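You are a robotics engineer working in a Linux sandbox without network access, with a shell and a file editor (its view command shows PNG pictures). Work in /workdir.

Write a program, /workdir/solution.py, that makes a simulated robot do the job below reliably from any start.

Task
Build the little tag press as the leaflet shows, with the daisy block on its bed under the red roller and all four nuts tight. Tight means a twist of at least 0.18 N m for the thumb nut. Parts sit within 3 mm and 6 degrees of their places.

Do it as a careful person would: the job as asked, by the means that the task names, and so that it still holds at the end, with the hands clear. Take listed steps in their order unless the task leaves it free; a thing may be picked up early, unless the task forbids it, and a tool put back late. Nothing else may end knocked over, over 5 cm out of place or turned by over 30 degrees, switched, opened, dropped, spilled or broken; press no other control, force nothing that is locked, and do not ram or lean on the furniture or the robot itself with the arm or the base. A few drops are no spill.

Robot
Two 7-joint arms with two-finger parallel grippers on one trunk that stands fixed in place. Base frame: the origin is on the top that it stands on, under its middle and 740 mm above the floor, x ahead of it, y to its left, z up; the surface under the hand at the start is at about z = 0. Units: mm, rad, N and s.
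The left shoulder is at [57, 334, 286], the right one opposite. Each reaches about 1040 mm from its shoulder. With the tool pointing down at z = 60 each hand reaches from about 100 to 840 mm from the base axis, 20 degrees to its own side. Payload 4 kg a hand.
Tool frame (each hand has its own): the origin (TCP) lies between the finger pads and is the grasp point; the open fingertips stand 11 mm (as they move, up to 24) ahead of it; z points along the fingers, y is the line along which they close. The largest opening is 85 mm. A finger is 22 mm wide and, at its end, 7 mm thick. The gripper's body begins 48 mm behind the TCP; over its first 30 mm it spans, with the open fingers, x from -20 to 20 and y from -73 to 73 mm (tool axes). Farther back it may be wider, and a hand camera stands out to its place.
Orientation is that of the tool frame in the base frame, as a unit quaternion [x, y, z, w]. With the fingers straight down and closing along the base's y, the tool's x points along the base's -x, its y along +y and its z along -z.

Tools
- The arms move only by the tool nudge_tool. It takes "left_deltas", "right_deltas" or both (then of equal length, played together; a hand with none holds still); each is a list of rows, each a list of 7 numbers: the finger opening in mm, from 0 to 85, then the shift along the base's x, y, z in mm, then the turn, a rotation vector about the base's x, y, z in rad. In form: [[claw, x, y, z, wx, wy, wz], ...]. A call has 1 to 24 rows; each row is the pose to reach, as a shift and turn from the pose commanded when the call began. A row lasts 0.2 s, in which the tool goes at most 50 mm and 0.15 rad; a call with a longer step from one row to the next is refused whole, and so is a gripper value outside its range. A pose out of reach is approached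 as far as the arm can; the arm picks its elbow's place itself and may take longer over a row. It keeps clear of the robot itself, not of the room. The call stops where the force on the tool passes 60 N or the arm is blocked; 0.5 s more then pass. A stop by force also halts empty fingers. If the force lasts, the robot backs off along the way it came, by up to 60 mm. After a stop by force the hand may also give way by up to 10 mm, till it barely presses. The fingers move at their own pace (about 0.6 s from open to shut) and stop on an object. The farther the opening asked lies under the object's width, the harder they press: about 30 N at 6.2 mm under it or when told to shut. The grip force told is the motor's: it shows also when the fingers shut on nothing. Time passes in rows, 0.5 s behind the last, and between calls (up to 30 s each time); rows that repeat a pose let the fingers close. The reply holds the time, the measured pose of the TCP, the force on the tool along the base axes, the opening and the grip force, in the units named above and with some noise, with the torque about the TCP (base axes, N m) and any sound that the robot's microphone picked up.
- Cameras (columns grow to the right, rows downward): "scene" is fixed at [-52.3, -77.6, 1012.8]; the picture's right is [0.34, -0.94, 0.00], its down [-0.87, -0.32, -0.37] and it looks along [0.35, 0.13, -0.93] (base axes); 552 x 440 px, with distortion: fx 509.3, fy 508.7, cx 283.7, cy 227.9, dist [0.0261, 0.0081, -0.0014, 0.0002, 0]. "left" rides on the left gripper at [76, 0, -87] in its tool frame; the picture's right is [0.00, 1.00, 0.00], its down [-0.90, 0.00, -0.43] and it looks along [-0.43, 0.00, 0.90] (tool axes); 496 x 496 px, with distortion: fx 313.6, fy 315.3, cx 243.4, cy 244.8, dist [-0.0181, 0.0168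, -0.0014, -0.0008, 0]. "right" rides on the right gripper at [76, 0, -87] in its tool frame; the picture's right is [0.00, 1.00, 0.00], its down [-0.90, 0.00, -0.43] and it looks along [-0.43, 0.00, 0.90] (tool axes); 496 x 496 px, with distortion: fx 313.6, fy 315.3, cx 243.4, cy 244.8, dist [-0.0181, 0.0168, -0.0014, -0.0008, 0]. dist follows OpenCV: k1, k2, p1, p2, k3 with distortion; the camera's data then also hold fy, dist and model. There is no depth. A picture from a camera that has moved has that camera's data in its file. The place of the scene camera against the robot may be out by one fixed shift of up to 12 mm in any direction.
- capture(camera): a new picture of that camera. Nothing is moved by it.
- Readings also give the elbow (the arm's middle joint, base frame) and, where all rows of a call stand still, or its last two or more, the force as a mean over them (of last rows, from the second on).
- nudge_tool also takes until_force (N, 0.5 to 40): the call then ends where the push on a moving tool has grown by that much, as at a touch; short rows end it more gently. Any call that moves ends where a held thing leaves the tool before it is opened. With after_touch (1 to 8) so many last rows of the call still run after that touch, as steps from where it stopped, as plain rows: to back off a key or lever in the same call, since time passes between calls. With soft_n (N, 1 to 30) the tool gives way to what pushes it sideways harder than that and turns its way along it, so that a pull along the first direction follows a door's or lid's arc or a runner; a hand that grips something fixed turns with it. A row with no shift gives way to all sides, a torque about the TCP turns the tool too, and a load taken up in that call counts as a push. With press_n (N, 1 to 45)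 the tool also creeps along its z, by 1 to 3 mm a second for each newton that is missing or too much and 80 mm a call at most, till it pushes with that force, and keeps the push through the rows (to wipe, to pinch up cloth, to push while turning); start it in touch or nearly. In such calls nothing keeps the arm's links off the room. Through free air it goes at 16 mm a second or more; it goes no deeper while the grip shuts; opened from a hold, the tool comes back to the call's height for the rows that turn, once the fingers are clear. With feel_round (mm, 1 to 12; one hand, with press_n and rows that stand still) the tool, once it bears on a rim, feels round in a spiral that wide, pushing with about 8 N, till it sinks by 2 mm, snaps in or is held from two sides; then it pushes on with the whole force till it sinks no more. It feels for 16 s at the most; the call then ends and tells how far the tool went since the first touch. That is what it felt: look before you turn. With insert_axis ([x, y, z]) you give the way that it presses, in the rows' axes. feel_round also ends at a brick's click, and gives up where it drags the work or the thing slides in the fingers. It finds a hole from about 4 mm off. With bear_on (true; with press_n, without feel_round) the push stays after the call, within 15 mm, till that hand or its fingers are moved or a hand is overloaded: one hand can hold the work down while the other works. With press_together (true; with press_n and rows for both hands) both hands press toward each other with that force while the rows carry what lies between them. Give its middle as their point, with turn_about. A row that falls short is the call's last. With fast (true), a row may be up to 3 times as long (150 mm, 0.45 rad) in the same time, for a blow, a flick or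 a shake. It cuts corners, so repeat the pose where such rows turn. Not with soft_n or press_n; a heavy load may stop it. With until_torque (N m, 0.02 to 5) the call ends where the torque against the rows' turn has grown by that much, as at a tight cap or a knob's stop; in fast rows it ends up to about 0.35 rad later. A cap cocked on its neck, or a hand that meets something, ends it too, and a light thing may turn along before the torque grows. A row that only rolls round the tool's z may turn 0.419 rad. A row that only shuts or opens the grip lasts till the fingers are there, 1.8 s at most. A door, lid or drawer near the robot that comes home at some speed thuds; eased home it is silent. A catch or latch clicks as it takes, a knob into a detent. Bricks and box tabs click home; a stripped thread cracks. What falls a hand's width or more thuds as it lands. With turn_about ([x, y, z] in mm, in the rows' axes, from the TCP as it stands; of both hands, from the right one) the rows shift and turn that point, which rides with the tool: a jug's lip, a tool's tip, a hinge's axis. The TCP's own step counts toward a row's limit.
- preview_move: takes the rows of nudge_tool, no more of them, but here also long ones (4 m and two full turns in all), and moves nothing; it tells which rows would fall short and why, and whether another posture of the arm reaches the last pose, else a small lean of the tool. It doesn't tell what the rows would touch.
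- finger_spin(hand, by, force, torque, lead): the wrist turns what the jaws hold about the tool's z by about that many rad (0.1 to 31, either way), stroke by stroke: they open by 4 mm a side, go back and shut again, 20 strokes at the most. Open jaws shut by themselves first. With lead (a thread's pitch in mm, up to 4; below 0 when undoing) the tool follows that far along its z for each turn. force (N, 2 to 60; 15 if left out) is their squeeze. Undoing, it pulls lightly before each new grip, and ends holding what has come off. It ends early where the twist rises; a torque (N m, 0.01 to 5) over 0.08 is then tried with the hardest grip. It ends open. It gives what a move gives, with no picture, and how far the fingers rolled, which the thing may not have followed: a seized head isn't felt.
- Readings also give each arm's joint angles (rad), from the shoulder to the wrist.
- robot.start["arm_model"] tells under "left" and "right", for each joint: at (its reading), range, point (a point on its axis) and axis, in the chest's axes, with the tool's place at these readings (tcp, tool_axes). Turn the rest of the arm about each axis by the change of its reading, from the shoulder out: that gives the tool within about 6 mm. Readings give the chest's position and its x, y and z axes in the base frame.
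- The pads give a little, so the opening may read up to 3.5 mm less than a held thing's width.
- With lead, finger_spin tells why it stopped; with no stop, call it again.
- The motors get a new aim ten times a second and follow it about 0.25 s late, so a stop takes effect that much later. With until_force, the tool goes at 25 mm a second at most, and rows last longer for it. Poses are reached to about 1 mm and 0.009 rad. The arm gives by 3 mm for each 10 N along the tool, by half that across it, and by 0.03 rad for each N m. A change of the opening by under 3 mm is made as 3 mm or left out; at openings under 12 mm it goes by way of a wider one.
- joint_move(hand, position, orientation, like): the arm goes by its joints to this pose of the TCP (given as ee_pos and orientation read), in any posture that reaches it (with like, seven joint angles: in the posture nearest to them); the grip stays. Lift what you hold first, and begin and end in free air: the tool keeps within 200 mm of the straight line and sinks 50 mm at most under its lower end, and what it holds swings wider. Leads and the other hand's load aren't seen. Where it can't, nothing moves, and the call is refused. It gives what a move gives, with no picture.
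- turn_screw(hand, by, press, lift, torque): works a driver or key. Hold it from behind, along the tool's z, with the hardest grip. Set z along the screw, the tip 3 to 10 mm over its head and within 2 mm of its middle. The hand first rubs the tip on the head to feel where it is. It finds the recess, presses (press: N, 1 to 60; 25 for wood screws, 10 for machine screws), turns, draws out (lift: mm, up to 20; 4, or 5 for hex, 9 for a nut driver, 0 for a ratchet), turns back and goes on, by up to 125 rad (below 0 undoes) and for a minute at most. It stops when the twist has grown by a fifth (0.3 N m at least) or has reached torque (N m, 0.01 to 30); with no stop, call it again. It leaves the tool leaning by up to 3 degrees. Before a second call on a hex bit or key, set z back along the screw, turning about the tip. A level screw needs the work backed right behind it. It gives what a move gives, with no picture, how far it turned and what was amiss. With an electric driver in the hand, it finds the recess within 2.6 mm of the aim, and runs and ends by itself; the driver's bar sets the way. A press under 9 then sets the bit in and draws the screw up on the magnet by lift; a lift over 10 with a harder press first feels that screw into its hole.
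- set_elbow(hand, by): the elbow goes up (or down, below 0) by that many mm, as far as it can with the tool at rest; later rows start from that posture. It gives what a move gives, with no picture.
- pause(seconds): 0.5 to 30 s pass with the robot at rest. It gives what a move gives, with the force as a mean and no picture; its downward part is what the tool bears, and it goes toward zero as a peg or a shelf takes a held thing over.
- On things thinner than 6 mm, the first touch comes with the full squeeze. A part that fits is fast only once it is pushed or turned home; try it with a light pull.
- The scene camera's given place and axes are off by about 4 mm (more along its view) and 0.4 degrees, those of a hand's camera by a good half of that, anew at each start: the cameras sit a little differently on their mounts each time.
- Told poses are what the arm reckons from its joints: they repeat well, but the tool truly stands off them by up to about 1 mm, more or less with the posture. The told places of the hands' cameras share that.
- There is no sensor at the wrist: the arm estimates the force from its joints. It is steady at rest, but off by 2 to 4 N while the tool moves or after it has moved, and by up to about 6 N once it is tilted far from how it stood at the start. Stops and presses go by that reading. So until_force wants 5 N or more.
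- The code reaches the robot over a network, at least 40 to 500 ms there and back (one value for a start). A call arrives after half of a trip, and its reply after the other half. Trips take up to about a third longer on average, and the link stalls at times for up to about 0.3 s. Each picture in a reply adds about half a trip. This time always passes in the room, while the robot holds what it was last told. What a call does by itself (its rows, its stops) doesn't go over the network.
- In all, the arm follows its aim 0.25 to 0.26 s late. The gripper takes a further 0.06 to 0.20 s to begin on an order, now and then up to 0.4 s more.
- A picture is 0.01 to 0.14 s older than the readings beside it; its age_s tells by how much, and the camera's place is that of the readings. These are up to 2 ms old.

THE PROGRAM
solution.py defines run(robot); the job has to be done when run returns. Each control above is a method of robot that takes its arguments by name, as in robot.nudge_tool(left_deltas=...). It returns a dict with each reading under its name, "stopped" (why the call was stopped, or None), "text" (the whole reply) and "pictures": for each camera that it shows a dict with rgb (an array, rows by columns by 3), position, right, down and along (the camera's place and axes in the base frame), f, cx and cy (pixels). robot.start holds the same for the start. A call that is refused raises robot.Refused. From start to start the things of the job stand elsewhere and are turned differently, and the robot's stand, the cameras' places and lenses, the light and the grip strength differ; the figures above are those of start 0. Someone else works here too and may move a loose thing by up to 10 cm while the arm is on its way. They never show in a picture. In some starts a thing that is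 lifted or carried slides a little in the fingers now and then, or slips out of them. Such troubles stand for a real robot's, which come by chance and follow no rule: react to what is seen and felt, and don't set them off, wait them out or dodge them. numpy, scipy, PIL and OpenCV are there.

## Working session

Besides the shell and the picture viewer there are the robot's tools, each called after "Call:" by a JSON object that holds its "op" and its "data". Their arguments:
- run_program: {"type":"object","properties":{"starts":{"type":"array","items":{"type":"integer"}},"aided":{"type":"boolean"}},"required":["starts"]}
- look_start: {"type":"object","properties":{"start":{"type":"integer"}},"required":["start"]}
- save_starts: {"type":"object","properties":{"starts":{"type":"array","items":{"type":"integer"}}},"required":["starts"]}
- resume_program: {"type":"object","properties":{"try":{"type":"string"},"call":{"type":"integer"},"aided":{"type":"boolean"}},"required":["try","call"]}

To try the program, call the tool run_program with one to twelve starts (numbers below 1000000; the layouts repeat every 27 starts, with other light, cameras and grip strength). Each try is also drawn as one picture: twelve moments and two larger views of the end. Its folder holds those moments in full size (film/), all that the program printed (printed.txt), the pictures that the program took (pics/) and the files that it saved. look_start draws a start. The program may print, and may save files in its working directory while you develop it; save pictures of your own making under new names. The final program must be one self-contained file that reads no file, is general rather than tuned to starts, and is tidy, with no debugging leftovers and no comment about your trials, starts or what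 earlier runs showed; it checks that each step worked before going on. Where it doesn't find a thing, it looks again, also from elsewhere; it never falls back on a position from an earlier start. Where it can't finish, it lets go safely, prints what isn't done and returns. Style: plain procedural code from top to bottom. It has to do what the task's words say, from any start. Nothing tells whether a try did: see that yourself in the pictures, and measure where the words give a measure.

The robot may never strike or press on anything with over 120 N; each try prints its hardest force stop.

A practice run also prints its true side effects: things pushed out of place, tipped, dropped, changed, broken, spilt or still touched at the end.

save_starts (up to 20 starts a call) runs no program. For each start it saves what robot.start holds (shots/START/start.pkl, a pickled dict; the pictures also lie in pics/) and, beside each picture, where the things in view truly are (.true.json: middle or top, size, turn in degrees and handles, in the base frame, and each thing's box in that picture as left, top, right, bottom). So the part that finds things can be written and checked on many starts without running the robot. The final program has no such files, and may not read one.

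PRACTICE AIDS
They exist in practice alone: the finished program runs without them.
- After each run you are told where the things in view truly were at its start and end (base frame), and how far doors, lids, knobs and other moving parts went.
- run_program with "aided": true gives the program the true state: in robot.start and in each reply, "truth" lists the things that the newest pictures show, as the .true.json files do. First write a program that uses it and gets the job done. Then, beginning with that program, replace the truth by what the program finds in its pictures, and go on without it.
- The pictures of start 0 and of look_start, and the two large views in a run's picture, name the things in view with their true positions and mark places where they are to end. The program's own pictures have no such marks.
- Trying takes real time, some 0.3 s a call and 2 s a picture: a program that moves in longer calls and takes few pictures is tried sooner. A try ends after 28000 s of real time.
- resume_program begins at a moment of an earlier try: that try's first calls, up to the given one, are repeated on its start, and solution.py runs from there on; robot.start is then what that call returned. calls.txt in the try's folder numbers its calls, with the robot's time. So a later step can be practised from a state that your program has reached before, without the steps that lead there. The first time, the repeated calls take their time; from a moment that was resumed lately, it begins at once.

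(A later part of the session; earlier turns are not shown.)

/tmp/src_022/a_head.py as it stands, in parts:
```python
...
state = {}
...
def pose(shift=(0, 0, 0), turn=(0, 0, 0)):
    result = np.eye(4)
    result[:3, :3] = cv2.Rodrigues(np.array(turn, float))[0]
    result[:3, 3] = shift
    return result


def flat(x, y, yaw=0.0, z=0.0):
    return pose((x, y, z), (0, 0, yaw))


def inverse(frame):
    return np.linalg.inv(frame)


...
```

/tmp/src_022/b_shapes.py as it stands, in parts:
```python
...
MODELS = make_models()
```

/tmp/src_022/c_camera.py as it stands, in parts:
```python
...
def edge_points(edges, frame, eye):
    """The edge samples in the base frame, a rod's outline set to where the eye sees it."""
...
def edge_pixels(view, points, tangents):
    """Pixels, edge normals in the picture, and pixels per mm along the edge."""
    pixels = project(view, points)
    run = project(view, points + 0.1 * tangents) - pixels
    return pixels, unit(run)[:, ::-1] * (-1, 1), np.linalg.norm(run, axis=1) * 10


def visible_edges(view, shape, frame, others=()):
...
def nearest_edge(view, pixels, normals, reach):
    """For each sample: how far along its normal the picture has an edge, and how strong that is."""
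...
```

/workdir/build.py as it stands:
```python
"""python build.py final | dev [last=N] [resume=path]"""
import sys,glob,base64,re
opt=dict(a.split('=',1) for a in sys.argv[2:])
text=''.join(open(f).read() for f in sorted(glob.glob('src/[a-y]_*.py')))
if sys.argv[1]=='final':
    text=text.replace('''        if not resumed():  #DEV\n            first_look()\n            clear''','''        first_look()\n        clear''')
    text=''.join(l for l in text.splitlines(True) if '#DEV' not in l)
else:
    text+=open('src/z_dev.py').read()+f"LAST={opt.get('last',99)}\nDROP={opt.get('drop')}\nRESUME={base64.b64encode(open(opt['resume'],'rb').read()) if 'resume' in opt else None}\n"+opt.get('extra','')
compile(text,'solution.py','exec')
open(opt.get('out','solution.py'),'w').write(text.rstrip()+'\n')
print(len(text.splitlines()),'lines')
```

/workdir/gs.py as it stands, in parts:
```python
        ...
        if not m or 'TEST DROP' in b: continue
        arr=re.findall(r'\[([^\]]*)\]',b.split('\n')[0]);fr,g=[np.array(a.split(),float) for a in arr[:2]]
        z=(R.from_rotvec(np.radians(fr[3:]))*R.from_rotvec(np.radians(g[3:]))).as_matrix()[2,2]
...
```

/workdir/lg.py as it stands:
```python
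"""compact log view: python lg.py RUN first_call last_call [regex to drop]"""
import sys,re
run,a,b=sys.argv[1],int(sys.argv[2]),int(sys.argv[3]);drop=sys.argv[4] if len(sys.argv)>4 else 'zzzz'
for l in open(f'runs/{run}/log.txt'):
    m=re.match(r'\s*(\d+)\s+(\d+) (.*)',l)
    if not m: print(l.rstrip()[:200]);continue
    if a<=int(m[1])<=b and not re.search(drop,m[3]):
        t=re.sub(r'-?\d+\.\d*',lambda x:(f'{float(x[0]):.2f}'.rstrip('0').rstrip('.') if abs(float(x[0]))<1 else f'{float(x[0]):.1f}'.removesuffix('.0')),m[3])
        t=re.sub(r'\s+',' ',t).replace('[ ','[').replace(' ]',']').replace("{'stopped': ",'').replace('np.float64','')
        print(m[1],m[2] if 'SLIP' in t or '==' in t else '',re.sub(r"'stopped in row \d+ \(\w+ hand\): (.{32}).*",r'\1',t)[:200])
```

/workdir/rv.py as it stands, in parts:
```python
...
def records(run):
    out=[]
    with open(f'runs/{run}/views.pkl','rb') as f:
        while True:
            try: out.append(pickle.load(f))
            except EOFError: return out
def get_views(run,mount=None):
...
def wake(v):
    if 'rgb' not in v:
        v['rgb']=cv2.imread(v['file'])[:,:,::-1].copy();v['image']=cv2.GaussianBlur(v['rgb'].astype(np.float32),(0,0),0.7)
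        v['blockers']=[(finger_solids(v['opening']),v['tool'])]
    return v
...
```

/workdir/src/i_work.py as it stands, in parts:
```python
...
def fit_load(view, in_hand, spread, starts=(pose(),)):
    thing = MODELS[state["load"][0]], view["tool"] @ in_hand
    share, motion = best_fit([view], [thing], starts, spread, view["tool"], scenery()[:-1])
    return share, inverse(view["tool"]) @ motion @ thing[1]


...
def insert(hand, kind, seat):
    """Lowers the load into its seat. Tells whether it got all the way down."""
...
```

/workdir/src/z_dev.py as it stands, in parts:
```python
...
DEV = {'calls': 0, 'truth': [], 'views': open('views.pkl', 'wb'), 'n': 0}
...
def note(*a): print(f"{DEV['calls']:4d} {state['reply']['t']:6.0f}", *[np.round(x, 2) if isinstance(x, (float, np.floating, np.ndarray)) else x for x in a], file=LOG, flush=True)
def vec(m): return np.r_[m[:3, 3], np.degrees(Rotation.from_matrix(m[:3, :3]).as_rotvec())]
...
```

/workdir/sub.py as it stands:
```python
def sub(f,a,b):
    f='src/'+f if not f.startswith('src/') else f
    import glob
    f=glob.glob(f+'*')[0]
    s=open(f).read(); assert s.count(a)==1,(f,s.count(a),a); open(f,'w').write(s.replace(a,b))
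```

```bash
cd /workdir; python lg.py 022_start0 984 1013 'elbow|way |hover|press |move ends|TRUTH' | cut -c1-190 | head -20; echo; python lg.py 022_start9 560 600 'elbow|way |hover|press ' | cut -c1-190; echo; python lg.py 022_start20 96 135 'elbow|way |hover|press ' | cut -c1-190; echo; python lg.py 022_start6 300 322 'elbow|way |hover|press ' | cut -c1-190;  echo; python lg.py 022_start6 600 645 'elbow|way |hover|press ' | cut -c1-190
```

```text
984 1657 == plan bar right 54.5 [385.7 -97.5 8 -52.4 90.7 -90.7] [0 -10.7 20.3 -107.3 107.3 33.8] [450 -160 0 0 0 30]
988  confirm bar [-0.81 0 0.77 0 0.07 -0] 0.8 0.42
989  at grip [0.11 -0.06 0.12 0.18 -0 -0.29] [0.2 1.3 0.1]
990  gripped 74.2 29.7
991  gauge bar [0.52 0.1 0.01 -0.08 -0.01 -0.39] 0.68 [-1.1 -0.11 1.5 0.05 -0.36 0.04] 0.72
993  load bar [0.07 -0.01 0 -0.02 -0.02 0.04] 0.71 [-14 0.04 15.7 0.03 18.6 -0.19] 0.94 SLID
993  put away
995  load bar [-0.09 0.1 -0 0.03 -0.04 0.12] 0.74 [3.5 -0.16 -4.6 0.03 -0.09 -0.05] 0.96 SLID
997  set down [-0.27 1.3 0.24 0.07 -0.2 0.11]
1000 1681 == plan bar right 54.5 [385.7 -97.5 8 -52.4 90.7 -90.7] [0 -10.7 20.3 -107.3 107.3 33.8] [450 -160 0 0 0 30]
1002  confirm bar [0.79 0 7.9 0 -2 0] 0.82 0.45
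1002 1684 == plan bar right 54.6 [392.1 -102.2 8 -53.7 89.3 -89.3] [0 -10.7 20.3 -107.3 107.3 33.8] [450 -160 0 0 0 30]
1004  confirm bar [-0.05 0 -0.36 0 -0.17 0] 0.87 0.42
1005  at grip [0.35 0.11 0.48 -0.39 -0.07 0.21] [-0.9 1.6 -0.7]
1006  gripped 74.2 30.1
1007  gauge bar [0.82 0.18 0.01 -0.23 0.01 0.44] 0.7 [-1.3 -0.15 1.7 0.06 -0.1 0.09] 0.75
1009  load bar [0.01 -0.04 0 -0.03 -0.03 0.1] 0.73 [-13.9 0.02 15.7 0.01 18.9 -0.09] 0.94 SLID
1009  put away
1011  load bar [-0.29 0.01 -0 0.04 -0.07 -0.16] 0.94 [-0.51 -0.03 0.87 0.02 -0.17 0.01] 0.94 
1013  set down [0.58 0.8 -0.2 0.07 -0.06 0.01]

560  load bar [0.02 -0.03 -0 0.04 -0.17 -0.02] 0.88 [0.13 -0.01 -0.21 -0.02 -0.07 0.02] 0.91 
562  load bar [0.01 0.02 -0 0.07 -0.07 0.08] 0.88 [0.21 -0.01 -0.67 -0.04 0.4 0.04] 0.91 
566  move ends the force on the tool changed by
566  down [-0.24 0.56 -0.29 0.19 0.26 0.1] [-0.2 -1 0.8]
571   TRUTH bar (342, -63, 122) -44 [74, 16, 10]
571  in seat bar [-0.13 0.46 -0.58 0.09 0.06 0.22] 0.93
571  ######## step 12 bar cpu 122
571 1030 == plan bar left 96 [106.4 -147.5 3.3 -66.1 14.1 -21.7] [0 -11.9 9.3 -83.7 83.7 58.6] [515 -240 8 -69.3 -69.3 69.3]
576  confirm bar [1.1 -0.45 -1.1 0 -0.07 0.03] 0.75 0.64
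577  at grip [0.35 0.14 -0.01 0.16 0.18 -0.14] [-1.1 0.4 0.7]
578  gripped 73.9 32.5
579  gauge bar [-0.26 0.02 -0 -0.03 -0.01 0.13] 0.29 [0.24 0.02 -0.3 -0.01 -0.19 0.03] 0.29
581  load bar [0.03 0.01 0 -0.01 -0.02 0.07] 0.28 [6 -0.01 -7.7 0.08 -14.8 -0.08] 0.92 SLID
581  put away
585  load bar [0.26 -0 -0 0.02 -0.06 -0.13] 0.81 [1.9 0.01 -2.7 0.02 -0.16 0.01] 0.89 
587  set down [-0.44 -9.8 0.3 0.24 0.23 0.04]
590 1069 == plan bar left 64.3 [195 -180 8 -69.3 -69.3 69.3] [0 -10.7 20.3 -107.3 107.3 33.8] [290 -300 0 -0 -0 -120]
592   TRUTH bar (196, -180, 5) -90 [74, 16, 10]
592  confirm bar [-2.1 0 1 -0 -0.06 -0] 0.5 0.19
593  at grip [0.06 -0.01 0.04 0.16 0.08 -0.24] [-0.8 -0.5 2.1]
594  bad grip 0
599   TRUTH bar (202, -170, 5) -90 [74, 16, 10]

96   TRUTH leaflet (563, -7, 133) -91 [420, 193, 265]
96  load steel [0.01 0.01 -0 -0 0.02 -0.01] 0.82 [0.1 0 -0.16 -0 0.14 0] 0.79 
98  load steel [-0.01 -0.01 -0 0 0.02 0.01] 0.78 [0.03 0 -0.07 -0 0.06 -0] 0.77 
100  load steel [0 0 -0 -0 -0.02 -0.01] 0.79 [0.03 0 -0.07 -0 0.03 -0] 0.78 
104  move ends the force on the tool changed by
104  down [-0.3 -0.4 0.31 0.11 -0.11 0.13] [0.9 1 -1.7]
109   TRUTH steel (355, 64, 37) -104 [29, 29, 116]
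109  in seat steel [-0.99 -0.64 0.22 0 0.38 0.06] 0.68
109  ######## step 4 bed cpu 25
109 228 == plan bed right 0.54 [383.8 -361.9 -0 0 0 95.3] [-66 0 20.8 180 0 0] False
112  confirm bed [2 2.5 -0.03 0 -0 0.12] 0.97 0.55
113  move ends the force on the tool changed by
113  at grip [-0.26 -0.38 8.4 -0.25 0.23 0.16] [1.3 0.1 -0.3]
113  bad grip 69.6
117   TRUTH bed (378, -447, 7) -85 [160, 56, 14]
120  hunt bed 300 [(0.63, [379, -446, -0, 0, -0, 96])] [[385.2, -436.1, 24]]
131  identify bed 36 [(492, 0.92, [378, -447, -0, -0, 0, 96]), (492, 0.92, [378, -447, 0, -0, 0, 96]), (492, 0.92, [378, -447, 0, -0, 0, 96])]
131 264 == plan bed right 0.36 [377.7 -447.1 -0 -0 0 95.5] [-66 0 20.8 180 0 0] False
134  confirm bed [0.18 0.18 -0.03 0 -0 0.06] 0.99 0.53
135  at grip [-0.4 0.09 0.44 -0.33 0.15 0.09] [0.5 0.6 1.9]

307  identify bearing 68 [(187, 0.81, [504, -126, 11, -71, -67, 67]), (186, 0.81, [504, -126, 11, -71, -67, 67]), (186, 0.81, [504, -126, 11, -71, -67, 67])]
307 679 == plan bearing left 86.6 [504.4 -126.2 11 -71 -66.6 66.6] [0 -13 28 -69.3 -69.3 -69.3] [417.4 -78.1 11 -29.6 110.4 -110.4]
310  confirm bearing [0.31 0 0.31 0 0.07 -0] 0.88 0.88
311  at grip [0.47 -0.21 -0.79 0.11 -0.23 0.18] [-0.1 1.2 1.1]
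312  gripped 30 29.2
313  gauge bearing [1 -0.01 0.01 0.11 0.04 -0.04] 0.74 [-1.1 -0.03 1.5 0.04 -0.35 0.1] 0.81
315  load bearing [-1.2 0.04 -0.01 -0.12 -0.04 -0.21] 0.34 [0.8 -0.01 15.3 1.1 1.3 0.13] 0.86 SLID
315  put away
317  load bearing [0.22 -0.05 0 -0.29 0 0.13] 0.47 [3.7 -0.05 0.63 0.02 -1.1 0.15] 0.86 SLID
319  set down [-0.26 -0.26 -0.07 0.1 0.39 0.21]
322 715 == plan bearing left 47 [455.2 -100 11 -69.3 -69.3 69.3] [0 -14.8 42.9 -100.8 100.8 41.8] [290 0 0 0 0 -60]

603  load nut [-0.02 -0 0 0.06 0.04 -0] 1 [-0.1 0 0.06 0.01 0.18 -0] 1 
605  load nut [0 0.01 0 0.04 0.02 -0] 0.97 [-0.04 0 -0.01 -0 0.15 -0] 0.97 
607  load nut [-0.01 0.03 0 0.06 0.02 -0] 0.95 [-0.06 -0 0.05 -0 0.09 -0] 0.93 
610  move ends the force on the tool changed by
610  down [-0.38 0.41 6.5 0.19 -0.12 -0.05] [-1.2 1.2 1.5]
615   TRUTH nut (189, -258, 140) -52 [26, 26, 15]
615  in seat nut [-0.06 0.15 5.9 -1.4 -0.52 0] 0.94
615  ######## step 14 nut cpu 109
615 1252 == plan nut right 4.2 [688 -198.3 -0 0 0 0] [0 0 27.2 127.3 -127.3 0] False
620  confirm nut [0.64 1.8 -0 -0 0 -2.3] 0.97 0.79
621  at grip [0.26 0.15 -0.03 0 0.16 0.19] [-1.5 -0.1 1.7]
622  bad grip 0
626   TRUTH nut (652, -253, 8) -172 [26, 26, 15]
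632  hunt nut 300 [(0.71, [651, -254, -0, 0, 0, -0]), (0.47, [652, -253, 15, 0, -180, -0])] [[652.6, -252.6, 12]]
644  identify nut 38 [(120, 0.94, [652, -253, 0, -0, 0, -19]), (120, 0.94, [652, -253, 0, -0, 0, -29]), (50, 0.64, [652, -253, 18, -76, -163, 2])]
644 1318 == plan nut right 2.7 [652.2 -252.9 0 -0 0 -19.3] [0 0 27.2 127.3 -127.3 0] False
```

```bash
cd /workdir; python rv.py 022_start0 991z 993z 995z 1009z 1011z 1024z
```

```text
Traceback (most recent call last):
  File "/workdir/rv.py", line 62, in <module>
    cen=apply(th[0][1],MODELS[th[0][0]]['middle']) if z else None
              ~~^^^
IndexError: list index out of range
```

View /tmp/s.png

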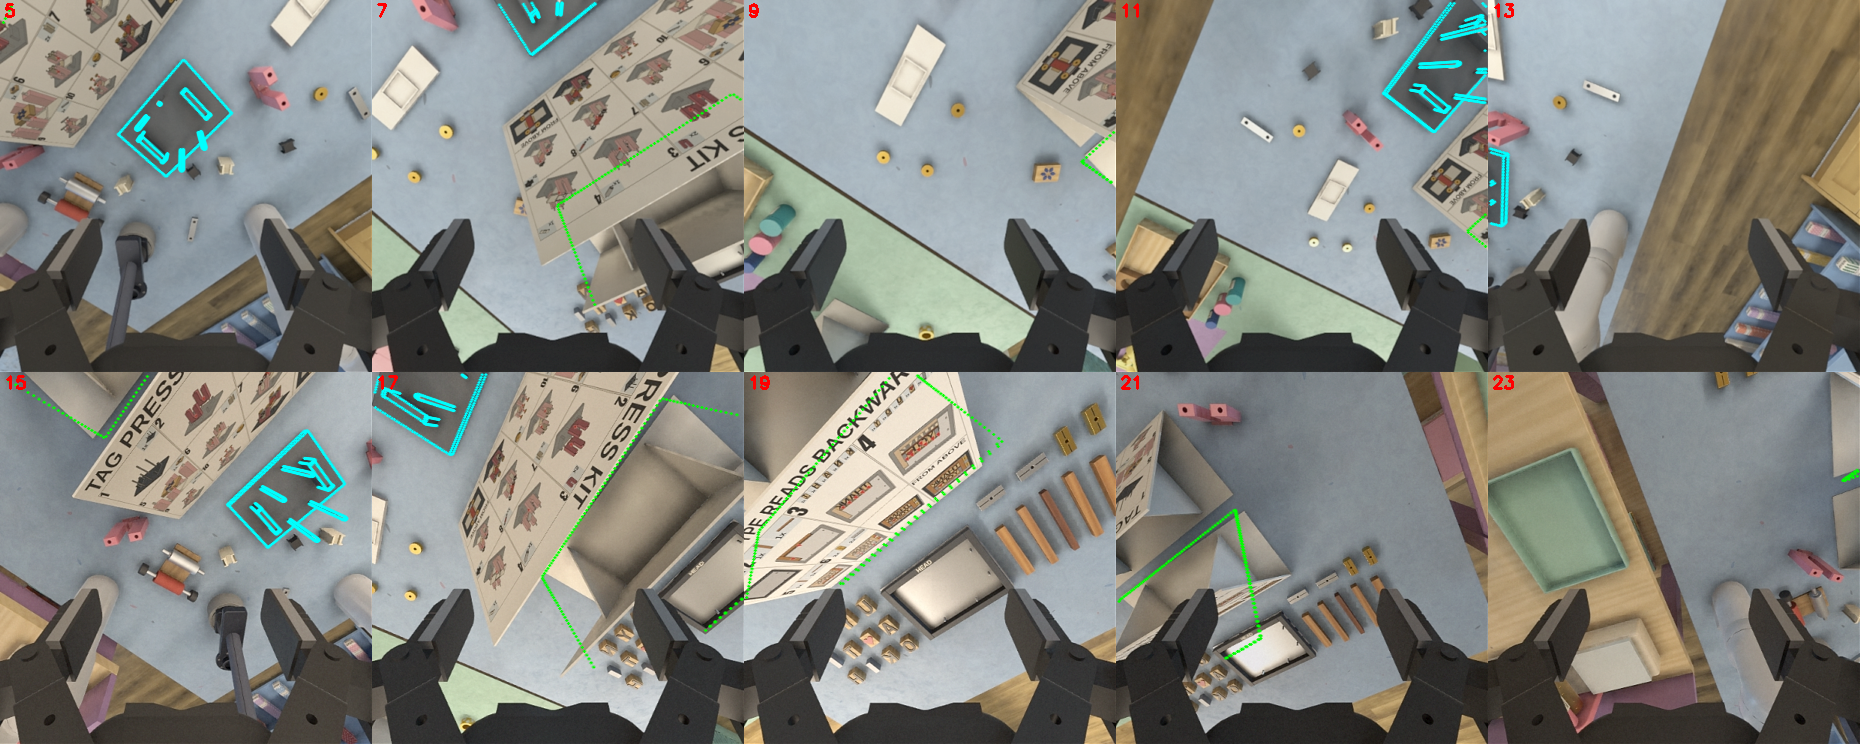

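```bash
cd /workdir; python rv.py 022_start0 991z 993z 995z && echo ok
```

```text
ok
```

View /tmp/s.png

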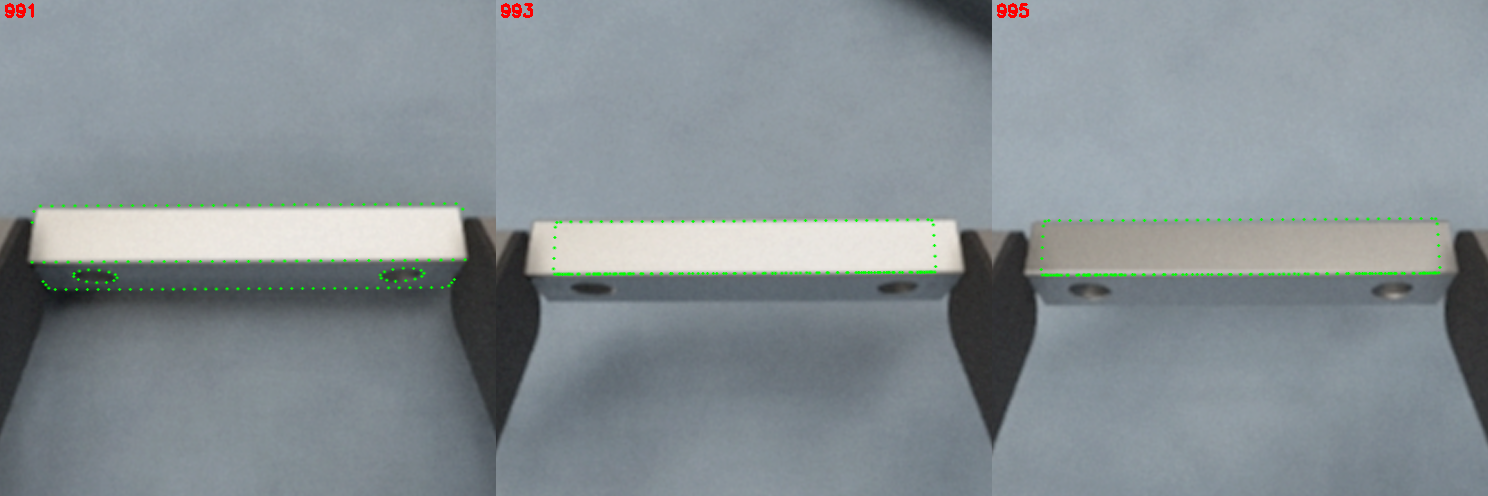

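```bash
cd /workdir; for r in runs/02[012]_*; do python lg.py ${r#runs/} 0 5000 | grep SLID | sed -E "s/^/${r#runs/} /; s/load ([a-z]+) \[[^]]*\]/\1/" ; done | cut -c1-110 | head -70; sed -n 30,70p rv.py
```

```text
020_start0 242  bearing 0.75 [-0.86 0 1.4 -0.02 0.52 -0.06] 0.86 SLID
020_start16 86  pressure 0.72 [-1 0.04 1.6 0.14 -0.28 0.25] 0.84 SLID
020_start16 234  bed 0.83 [-0.55 -0.02 1.6 0.01 -1.4 0.01] 0.95 SLID
020_start16 305  bearing 0.67 [-1 0.03 1.8 0.04 0.35 0.15] 0.8 SLID
020_start18 63  frame 0.57 [1.9 -0.01 3.2 -0.02 -1 -0.14] 0.87 SLID
020_start18 77  frame 0.59 [0.29 -0.07 4 -0.04 -0.76 -0.28] 0.81 SLID
020_start18 418  rubber 0.45 [-0.58 0.12 1.5 -0.03 -0.07 -0.06] 0.71 SLID
020_start18 472  pressure 0.66 [-1.4 -0.14 2.6 0.03 -1.3 -0.45] 0.79 SLID
020_start18 795  nut 0.8 [-2 -0 1.4 -0.02 3.2 -0.08] 0.95 SLID
020_start19 172  bed 0.75 [0.2 -0.02 -0.87 0.01 0.89 -0.02] 0.89 SLID
020_start19 213  bearing 0.71 [-1.4 0.11 1.6 0.13 1.5 0.15] 0.82 SLID
020_start19 269  rubber 0.49 [-0.41 -0.01 1.2 0 -0.93 0.02] 0.71 SLID
020_start19 291  pressure 0.65 [0.59 -0 0.48 0.06 -2.1 -0.05] 0.78 SLID
020_start19 313  pressure 0.65 [-1.4 -0.05 2 -0.09 -1 -0.07] 0.8 SLID
020_start19 389  pressure 0.34 [-0.74 -0.09 7.4 -0.02 -0.3 -0.21] 0.82 SLID
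020_start20 35  frame 0.54 [0.63 -0.02 6 -0.08 -1.2 -0.21] 0.8 SLID
020_start20 124  daisy 0.76 [-0.48 -0.02 0.15 -0 0.9 -0.1] 0.88 SLID
020_start21 107  frame 0.27 [-3.4 -0.83 -4.8 -0.73 9.8 1.4] 0.45 SLID
020_start21 136  pressure 0.57 [-2.1 0.06 4.6 0.07 0.34 -0.05] 0.9 SLID
020_start22 315  rubber 0.61 [-0.99 -0.01 2.4 0 1.1 -0.01] 0.76 SLID
020_start22 354  pressure 0.69 [-1.8 -0.02 1.2 -0.01 1.9 -0.05] 0.83 SLID
020_start22 447  bar 0.83 [0.5 0.01 -1.6 0.05 1.1 -0.03] 0.95 SLID
020_start24 64  frame 0.67 [0.13 0.02 2.8 0.01 -0.59 -0.04] 0.78 SLID
020_start24 87  pressure 0.75 [0.04 -0 0.7 -0.01 -1.3 -0.02] 0.89 SLID
020_start24 113  pressure 0.82 [0.07 0 0.62 0.01 -1.3 0] 0.94 SLID
020_start24 127  pressure 0.82 [-0.18 0 0.83 0.02 -1.1 -0.01] 0.93 SLID
020_start24 141  pressure 0.83 [0.1 -0 0.74 0.01 -1.5 0] 0.94 SLID
020_start24 197  pressure 0.76 [0.36 -0 0.58 -0 -1.9 -0.02] 0.91 SLID
020_start24 253  pressure 0.82 [-0.21 0 0.75 0.02 -0.9 0.01] 0.94 SLID
020_start24 269  pressure 0.8 [-0.07 -0.01 0.64 0.01 -1 -0.03] 0.91 SLID
020_start24 281  pressure 0.79 [-0.06 0 0.87 0.01 -1.4 0] 0.91 SLID
020_start24 323  pressure 0.82 [0.16 -0 0.68 -0 -1.6 -0.01] 0.93 SLID
020_start3 95  frame 0.23 [-14.5 -0.95 13.6 -0.29 -4.1 -0.8] 0.94 SLID
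020_start3 481  bed 0.79 [0.78 -0.06 -2.2 -0 1.9 -0.01] 0.99 SLID
021_start21 111  frame 0.8 [-0.64 -0 1.6 -0.01 0.43 -0.04] 0.93 SLID
022_start0 220  frame 0.63 [3.7 0.03 2.6 0.01 0.25 -0.02] 0.87 SLID
022_start0 303  bed 0.47 [-0.85 0 -0.41 -0.15 3.8 -0.15] 0.91 SLID
022_start0 695  bearing 0.74 [-2.1 -0.09 3.6 -0.1 1.8 0.3] 0.87 SLID
022_start0 884  pressure 0.73 [-1.5 -0 1.1 -0.01 1.3 -0.01] 0.84 SLID
022_start0 993  bar 0.71 [-14 0.04 15.7 0.03 18.6 -0.19] 0.94 SLID
022_start0 995  bar 0.74 [3.5 -0.16 -4.6 0.03 -0.09 -0.05] 0.96 SLID
022_start0 1009  bar 0.73 [-13.9 0.02 15.7 0.01 18.9 -0.09] 0.94 SLID
022_start0 1258  nut 0.27 [-4 0.11 3.6 -0.05 4.8 -0.05] 0.39 SLID
022_start1 222  bed 0.6 [0.71 0.17 2.2 -0.21 -0.52 -0.24] 1 SLID
022_start1 254  bed 0.28 [-1.4 -0.02 0.56 -0.25 5 -0.57] 0.96 SLID
022_start16 136  steel 0.38 [0.02 0.23 0.02 -0.14 0.09 1.1] 0.56 SLID
022_start16 429  bar 0.81 [0.53 -0.02 -1.6 0.04 1 0.17] 0.95 SLID
022_start18 96  frame 0.72 [2.8 -0.02 2.3 0.04 -0.25 -0.01] 0.85 SLID
022_start20 331  bearing 0.64 [-3.4 0.06 1.8 0.04 2.5 -0.24] 0.8 SLID
022_start20 479  pressure 0.7 [-0.47 -0.04 -0.19 -0.03 1.4 -0.01] 0.82 SLID
022_start22 138  bed 0.71 [0.02 0.02 -0.71 0.03 0.94 0.02] 0.87 SLID
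022_start22 358  rubber 0.63 [-0.98 0 2.2 -0.01 0.93 -0.03] 0.76 SLID
022_start22 384  pressure 0.63 [-0.24 0.09 1.5 0 -1.9 0.22] 0.75 SLID
022_start22 659  pressure 0.72 [0.72 0.01 0.5 0 -2.3 -0.04] 0.84 SLID
022_start24 74  frame 0.61 [-0.14 0 4.8 0 -0.03 0.01] 0.76 SLID
022_start24 197  bed 0.79 [0.3 -0.02 -1.4 -0.04 1.5 -0.01] 0.96 SLID
022_start24 200  bed 0.38 [-1.4 -0.03 1.4 0.51 3.2 0.37] 0.94 SLID
022_start24 535  bar 0.57 [-1 0.19 4.2 0.04 -2 -0.02] 0.79 SLID
022_start24 814  nut 0.62 [-2.1 0.04 3.4 0 0.66 -0.01] 0.93 SLID
022_start3 143  steel 0.35 [-0.34 0.14 -1.3 -0.04 2.6 0.85] 0.62 SLID
022_start3 166  bed 0.88 [0.23 -0.06 -1.3 -0.1 1.4 0] 1 SLID
022_start3 206  daisy 0.56 [-1.8 -0.01 3.1 -0.14 -0.25 0.26] 0.8 SLID
022_start3 208  daisy 0.4 [-2.7 -0.05 5.1 0.29 -3.5 -0.5] 0.89 SLID
022_start3 223  daisy 0.74 [-0.45 0.01 -0.37 0.04 1.7 0.2] 0.86 SLID
022_start3 255  bearing 0.72 [-1.3 -0.09 3.7 -0.13 1.5 -0.11] 0.91 SLID
022_start3 319  rubber 0.73 [-1 0.01 2.5 -0 1 -0.05] 0.84 SLID
022_start3 401  pressure 0.74 [-1.3 0 1.3 -0.03 1.8 0.02] 0.88 SLID
022_start3 505  pressure 0.54 [-1.6 0.1 3.2 -0.15 -1 0.09] 0.83 SLID
022_start3 608  bar 0.7 [-1 0.03 2.5 -0.01 0.23 0.04] 0.95 SLID
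022_start6 102  frame 0.3 [0.43 0.35 5.5 -0.14 -2 -0.02] 0.8 SLID
def restore(run,call=None,step=None):
    import zlib
    fs=sorted(glob.glob(f'runs/{run}/state*.bin'),key=lambda f:int(f.split('_')[-1][:-4]))
    f=[f for f in fs if (int(f.split('_')[-1][:-4])<=call if step is None else f'state{step}_' in f)][-1]
    s,_,_=pickle.loads(zlib.decompress(open(f,'rb').read()))
    s['fixed']=[(MODELS[k],f) for k,f in s['fixed']];s['bare']=np.float32(s['bare']);state.update(s);state['reply']={}
    if call:
        R=[r for r in records(run) if r['tag']!='view' and r['call']<=call]
        if R: state.update(press=R[-1]['press'],parts=R[-1]['parts'],load=R[-1]['load'])
def fake_pose(h,tool,opening=85):
    j,e,r=postures(h,tool)
    state['reply'].update({h+'_ee_pos':tool[:3,3].tolist(),h+'_orientation':Rotation.from_matrix(tool[:3,:3]).as_quat().tolist(),h+'_elbow':e[0],h+'_joint angles':j[0],h+'_opening':opening})
def overlay(v,things,centre=None,half=248,size=496,gamma=0.8,label=''):
    wake(v);th=[(MODELS[k] if isinstance(k,str) else k,p) for k,p in things]
    u=np.array([248,248.]) if centre is None else project(v,np.array(centre,float))
    s=size/(2*half);M=np.array([[s,0,size/2-s*u[0]],[0,s,size/2-s*u[1]]])
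    im=cv2.warpAffine(v['rgb'][:,:,::-1],M,(size,size),flags=cv2.INTER_CUBIC)
    im=(255*(im/255.)**gamma).astype(np.uint8)
    for i,(sh,p) in enumerate(th):
        e=visible_edges(v,sh,p,th[:i]+th[i+1:])
        if not len(e): continue
        px=project(v,edge_points(e,p,v['camera'][:3,3])[0])@M[:,:2].T+M[:,2]
        for q in px: cv2.circle(im,(int(q[0]*8),int(q[1]*8)),7,[(0,255,0),(255,255,0),(0,255,255)][i%3],-1,cv2.LINE_AA,3)
    cv2.putText(im,label or str(v.get('call')),(4,16),0,0.55,(0,0,255),2)
    return im
def sheet(ims,n,name='/tmp/s.png'):
    while len(ims)%n: ims=ims+[ims[0]*0]
    cv2.imwrite(name,np.vstack([np.hstack(ims[i:i+n]) for i in range(0,len(ims),n)]))
if __name__=='__main__':
    run=sys.argv[1];V=get_views(run);R=records(run);ims=[]
    for c in sys.argv[2:]:
        z=c.endswith('z');c=int(c.rstrip('z'));th=[t for r in R if r['tag']!='view' and r['call']==c for t in r['things']]
        cen=apply(th[0][1],MODELS[th[0][0]]['middle']) if z else None
        ims.append(overlay(V[c],th,cen,110 if z else 248))
    sheet(ims,min(3,len(ims)))
```

```bash
cd /workdir; export OMP_NUM_THREADS=1 OPENBLAS_NUM_THREADS=1; cat > /tmp/e2.py <<'E'
import sys;sys.path.insert(0,'/workdir')
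from sub import sub
sub('c_','''def calibrate(view):''','''def edges_explained(view, shape, frame):
    """How many small squares of the picture hold an edge that a thing at this pose accounts for."""
    points, tangents = edge_points(visible_edges(view, shape, frame), frame, view["camera"][:3, 3])
    if len(points) < 12:
        return 0
    pixels, normals, _ = edge_pixels(view, points, tangents)
    offset, strength = nearest_edge(view, pixels, normals, 1.5)
    return len(np.unique(pixels[(np.abs(offset) < 0.9) & (strength > 4)] // 6, axis=0))


def calibrate(view):''')
E
python /tmp/e2.py
cat > /tmp/sl.py <<'E'
import sys;sys.path.insert(0,'/workdir')
from rv import *
import re
for run in sorted(glob.glob('runs/02[012]_*')):
    run=run[5:];calls=[(int(l.split()[0]),l) for l in open(f'runs/{run}/log.txt') if 'SLID' in l]
    if not calls: continue
    V=get_views(run);R=records(run)
    for c,l in calls:
        r=[r for r in R if r['tag']=='load' and r['call']==c][0];k,P=r['things'][0];v=wake(V[c])
        s=np.array(re.findall(r'\[([^\]]*)\]',l)[1].split(),float);S=pose(s[:3],np.radians(s[3:]))
        F=v['tool']@inverse(S)@inverse(v['tool'])@P
        a,b=edges_explained(v,MODELS[k],F),edges_explained(v,MODELS[k],P)
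        if b<1.08*a: print(run,c,k,s.round(1),a,b)
E
python /tmp/sl.py
```

```text
020_start24 141 pressure [ 0.1 -0.   0.7  0.  -1.5  0. ] 38 40
022_start0 993 bar [-14.    0.   15.7   0.   18.6  -0.2] 76 58
022_start0 1009 bar [-13.9   0.   15.7   0.   18.9  -0.1] 79 61
022_start20 331 bearing [-3.4  0.1  1.8  0.   2.5 -0.2] 71 76
022_start3 401 pressure [-1.3  0.   1.3 -0.   1.8  0. ] 38 40
```

```bash
cd /workdir; cat > /tmp/e3.py <<'E'
import sys;sys.path.insert(0,'/workdir')
from sub import sub
sub('i_','''    share, seen = loose if changed and loose[0] > firm[0] + 0.11 else firm
''','''    explained = [edges_explained(view, MODELS[kind], view["tool"] @ in_hand) for _, in_hand in (firm, loose)]
    share, seen = loose if changed and loose[0] > firm[0] + 0.11 and explained[1] > explained[0] else firm
''')
sub('i_','''    share, in_hand = fit_load(view, in_hand, (1.5, 0.5, 0.05, 0.01, 0.003, 0.02), [flat(x, 0) for x in (0, -2, 2)])
    seen_share, seen = fit_load(view, in_hand, (2, 0.5, 3, 0.01, 0.02, 0.02))
    note("gauge", kind, vec(in_hand @ inverse(state["load"][1])), share, vec(seen @ inverse(in_hand)), seen_share)  #DEV
''','''    _, in_hand = fit_load(view, in_hand, (1.5, 0.5, 0.05, 0.01, 0.003, 0.02), [flat(x, 0) for x in (0, -2, 2)])
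    _, seen = fit_load(view, in_hand, (2, 0.5, 3, 0.01, 0.02, 0.02))
    note("gauge", kind, vec(in_hand @ inverse(state["load"][1])), vec(seen @ inverse(in_hand)), _)  #DEV
''')
E
python /tmp/e3.py; cat st.py | head -40; python build.py dev; rm -rf /tmp/src_025; cp -r src /tmp/src_025
```

```text
import sys,re,glob,collections,numpy as np
D=collections.defaultdict(list)
for f in sorted(glob.glob(f'runs/{sys.argv[1]}_*/log.txt')):
    kind="-"
    for l in open(f):
        w=l.split()
        if len(w)<4: continue
        nums=lambda s:[float(x) for x in re.findall(r'-?\d+\.?\d*(?:e-?\d+)?',s)]
        if w[2]=='==': kind=w[4]
        if w[2]=='down': D['down',kind].append(nums(l.split('down')[1])[2])
        if w[2:4]==['in','seat']:
            n=nums(l.split(kind)[1]);D['seat z',kind].append(n[2]);D['seat share',kind].append(n[6]);D['seat xy',kind].append(np.hypot(*n[:2]));D['seat tilt',kind].append(np.hypot(*n[3:5]))
        if w[2]=='confirm':
            n=nums(l.split(']')[1]);D['confirm',w[3]].append(n[0]+0.3*n[1])
        if w[2]=='press': n=nums(l.split('press')[1]);D['press share',kind].append(n[6]);D['press move',kind].append(np.hypot(*n[:2]))
for k in sorted(D):
    if len(sys.argv)>2 and not re.search(sys.argv[2],k[0]): continue
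    v=np.sort(D[k]);f=lambda a:' '.join(f'{x:.2f}' if 'sh' in k[0] or 'conf' in k[0] else f'{x:.1f}' for x in a)
    print(*k,len(v),'|',f(v[:3]),'|',f([np.median(v)]),'|',f(v[-4:]))
2293 lines
```

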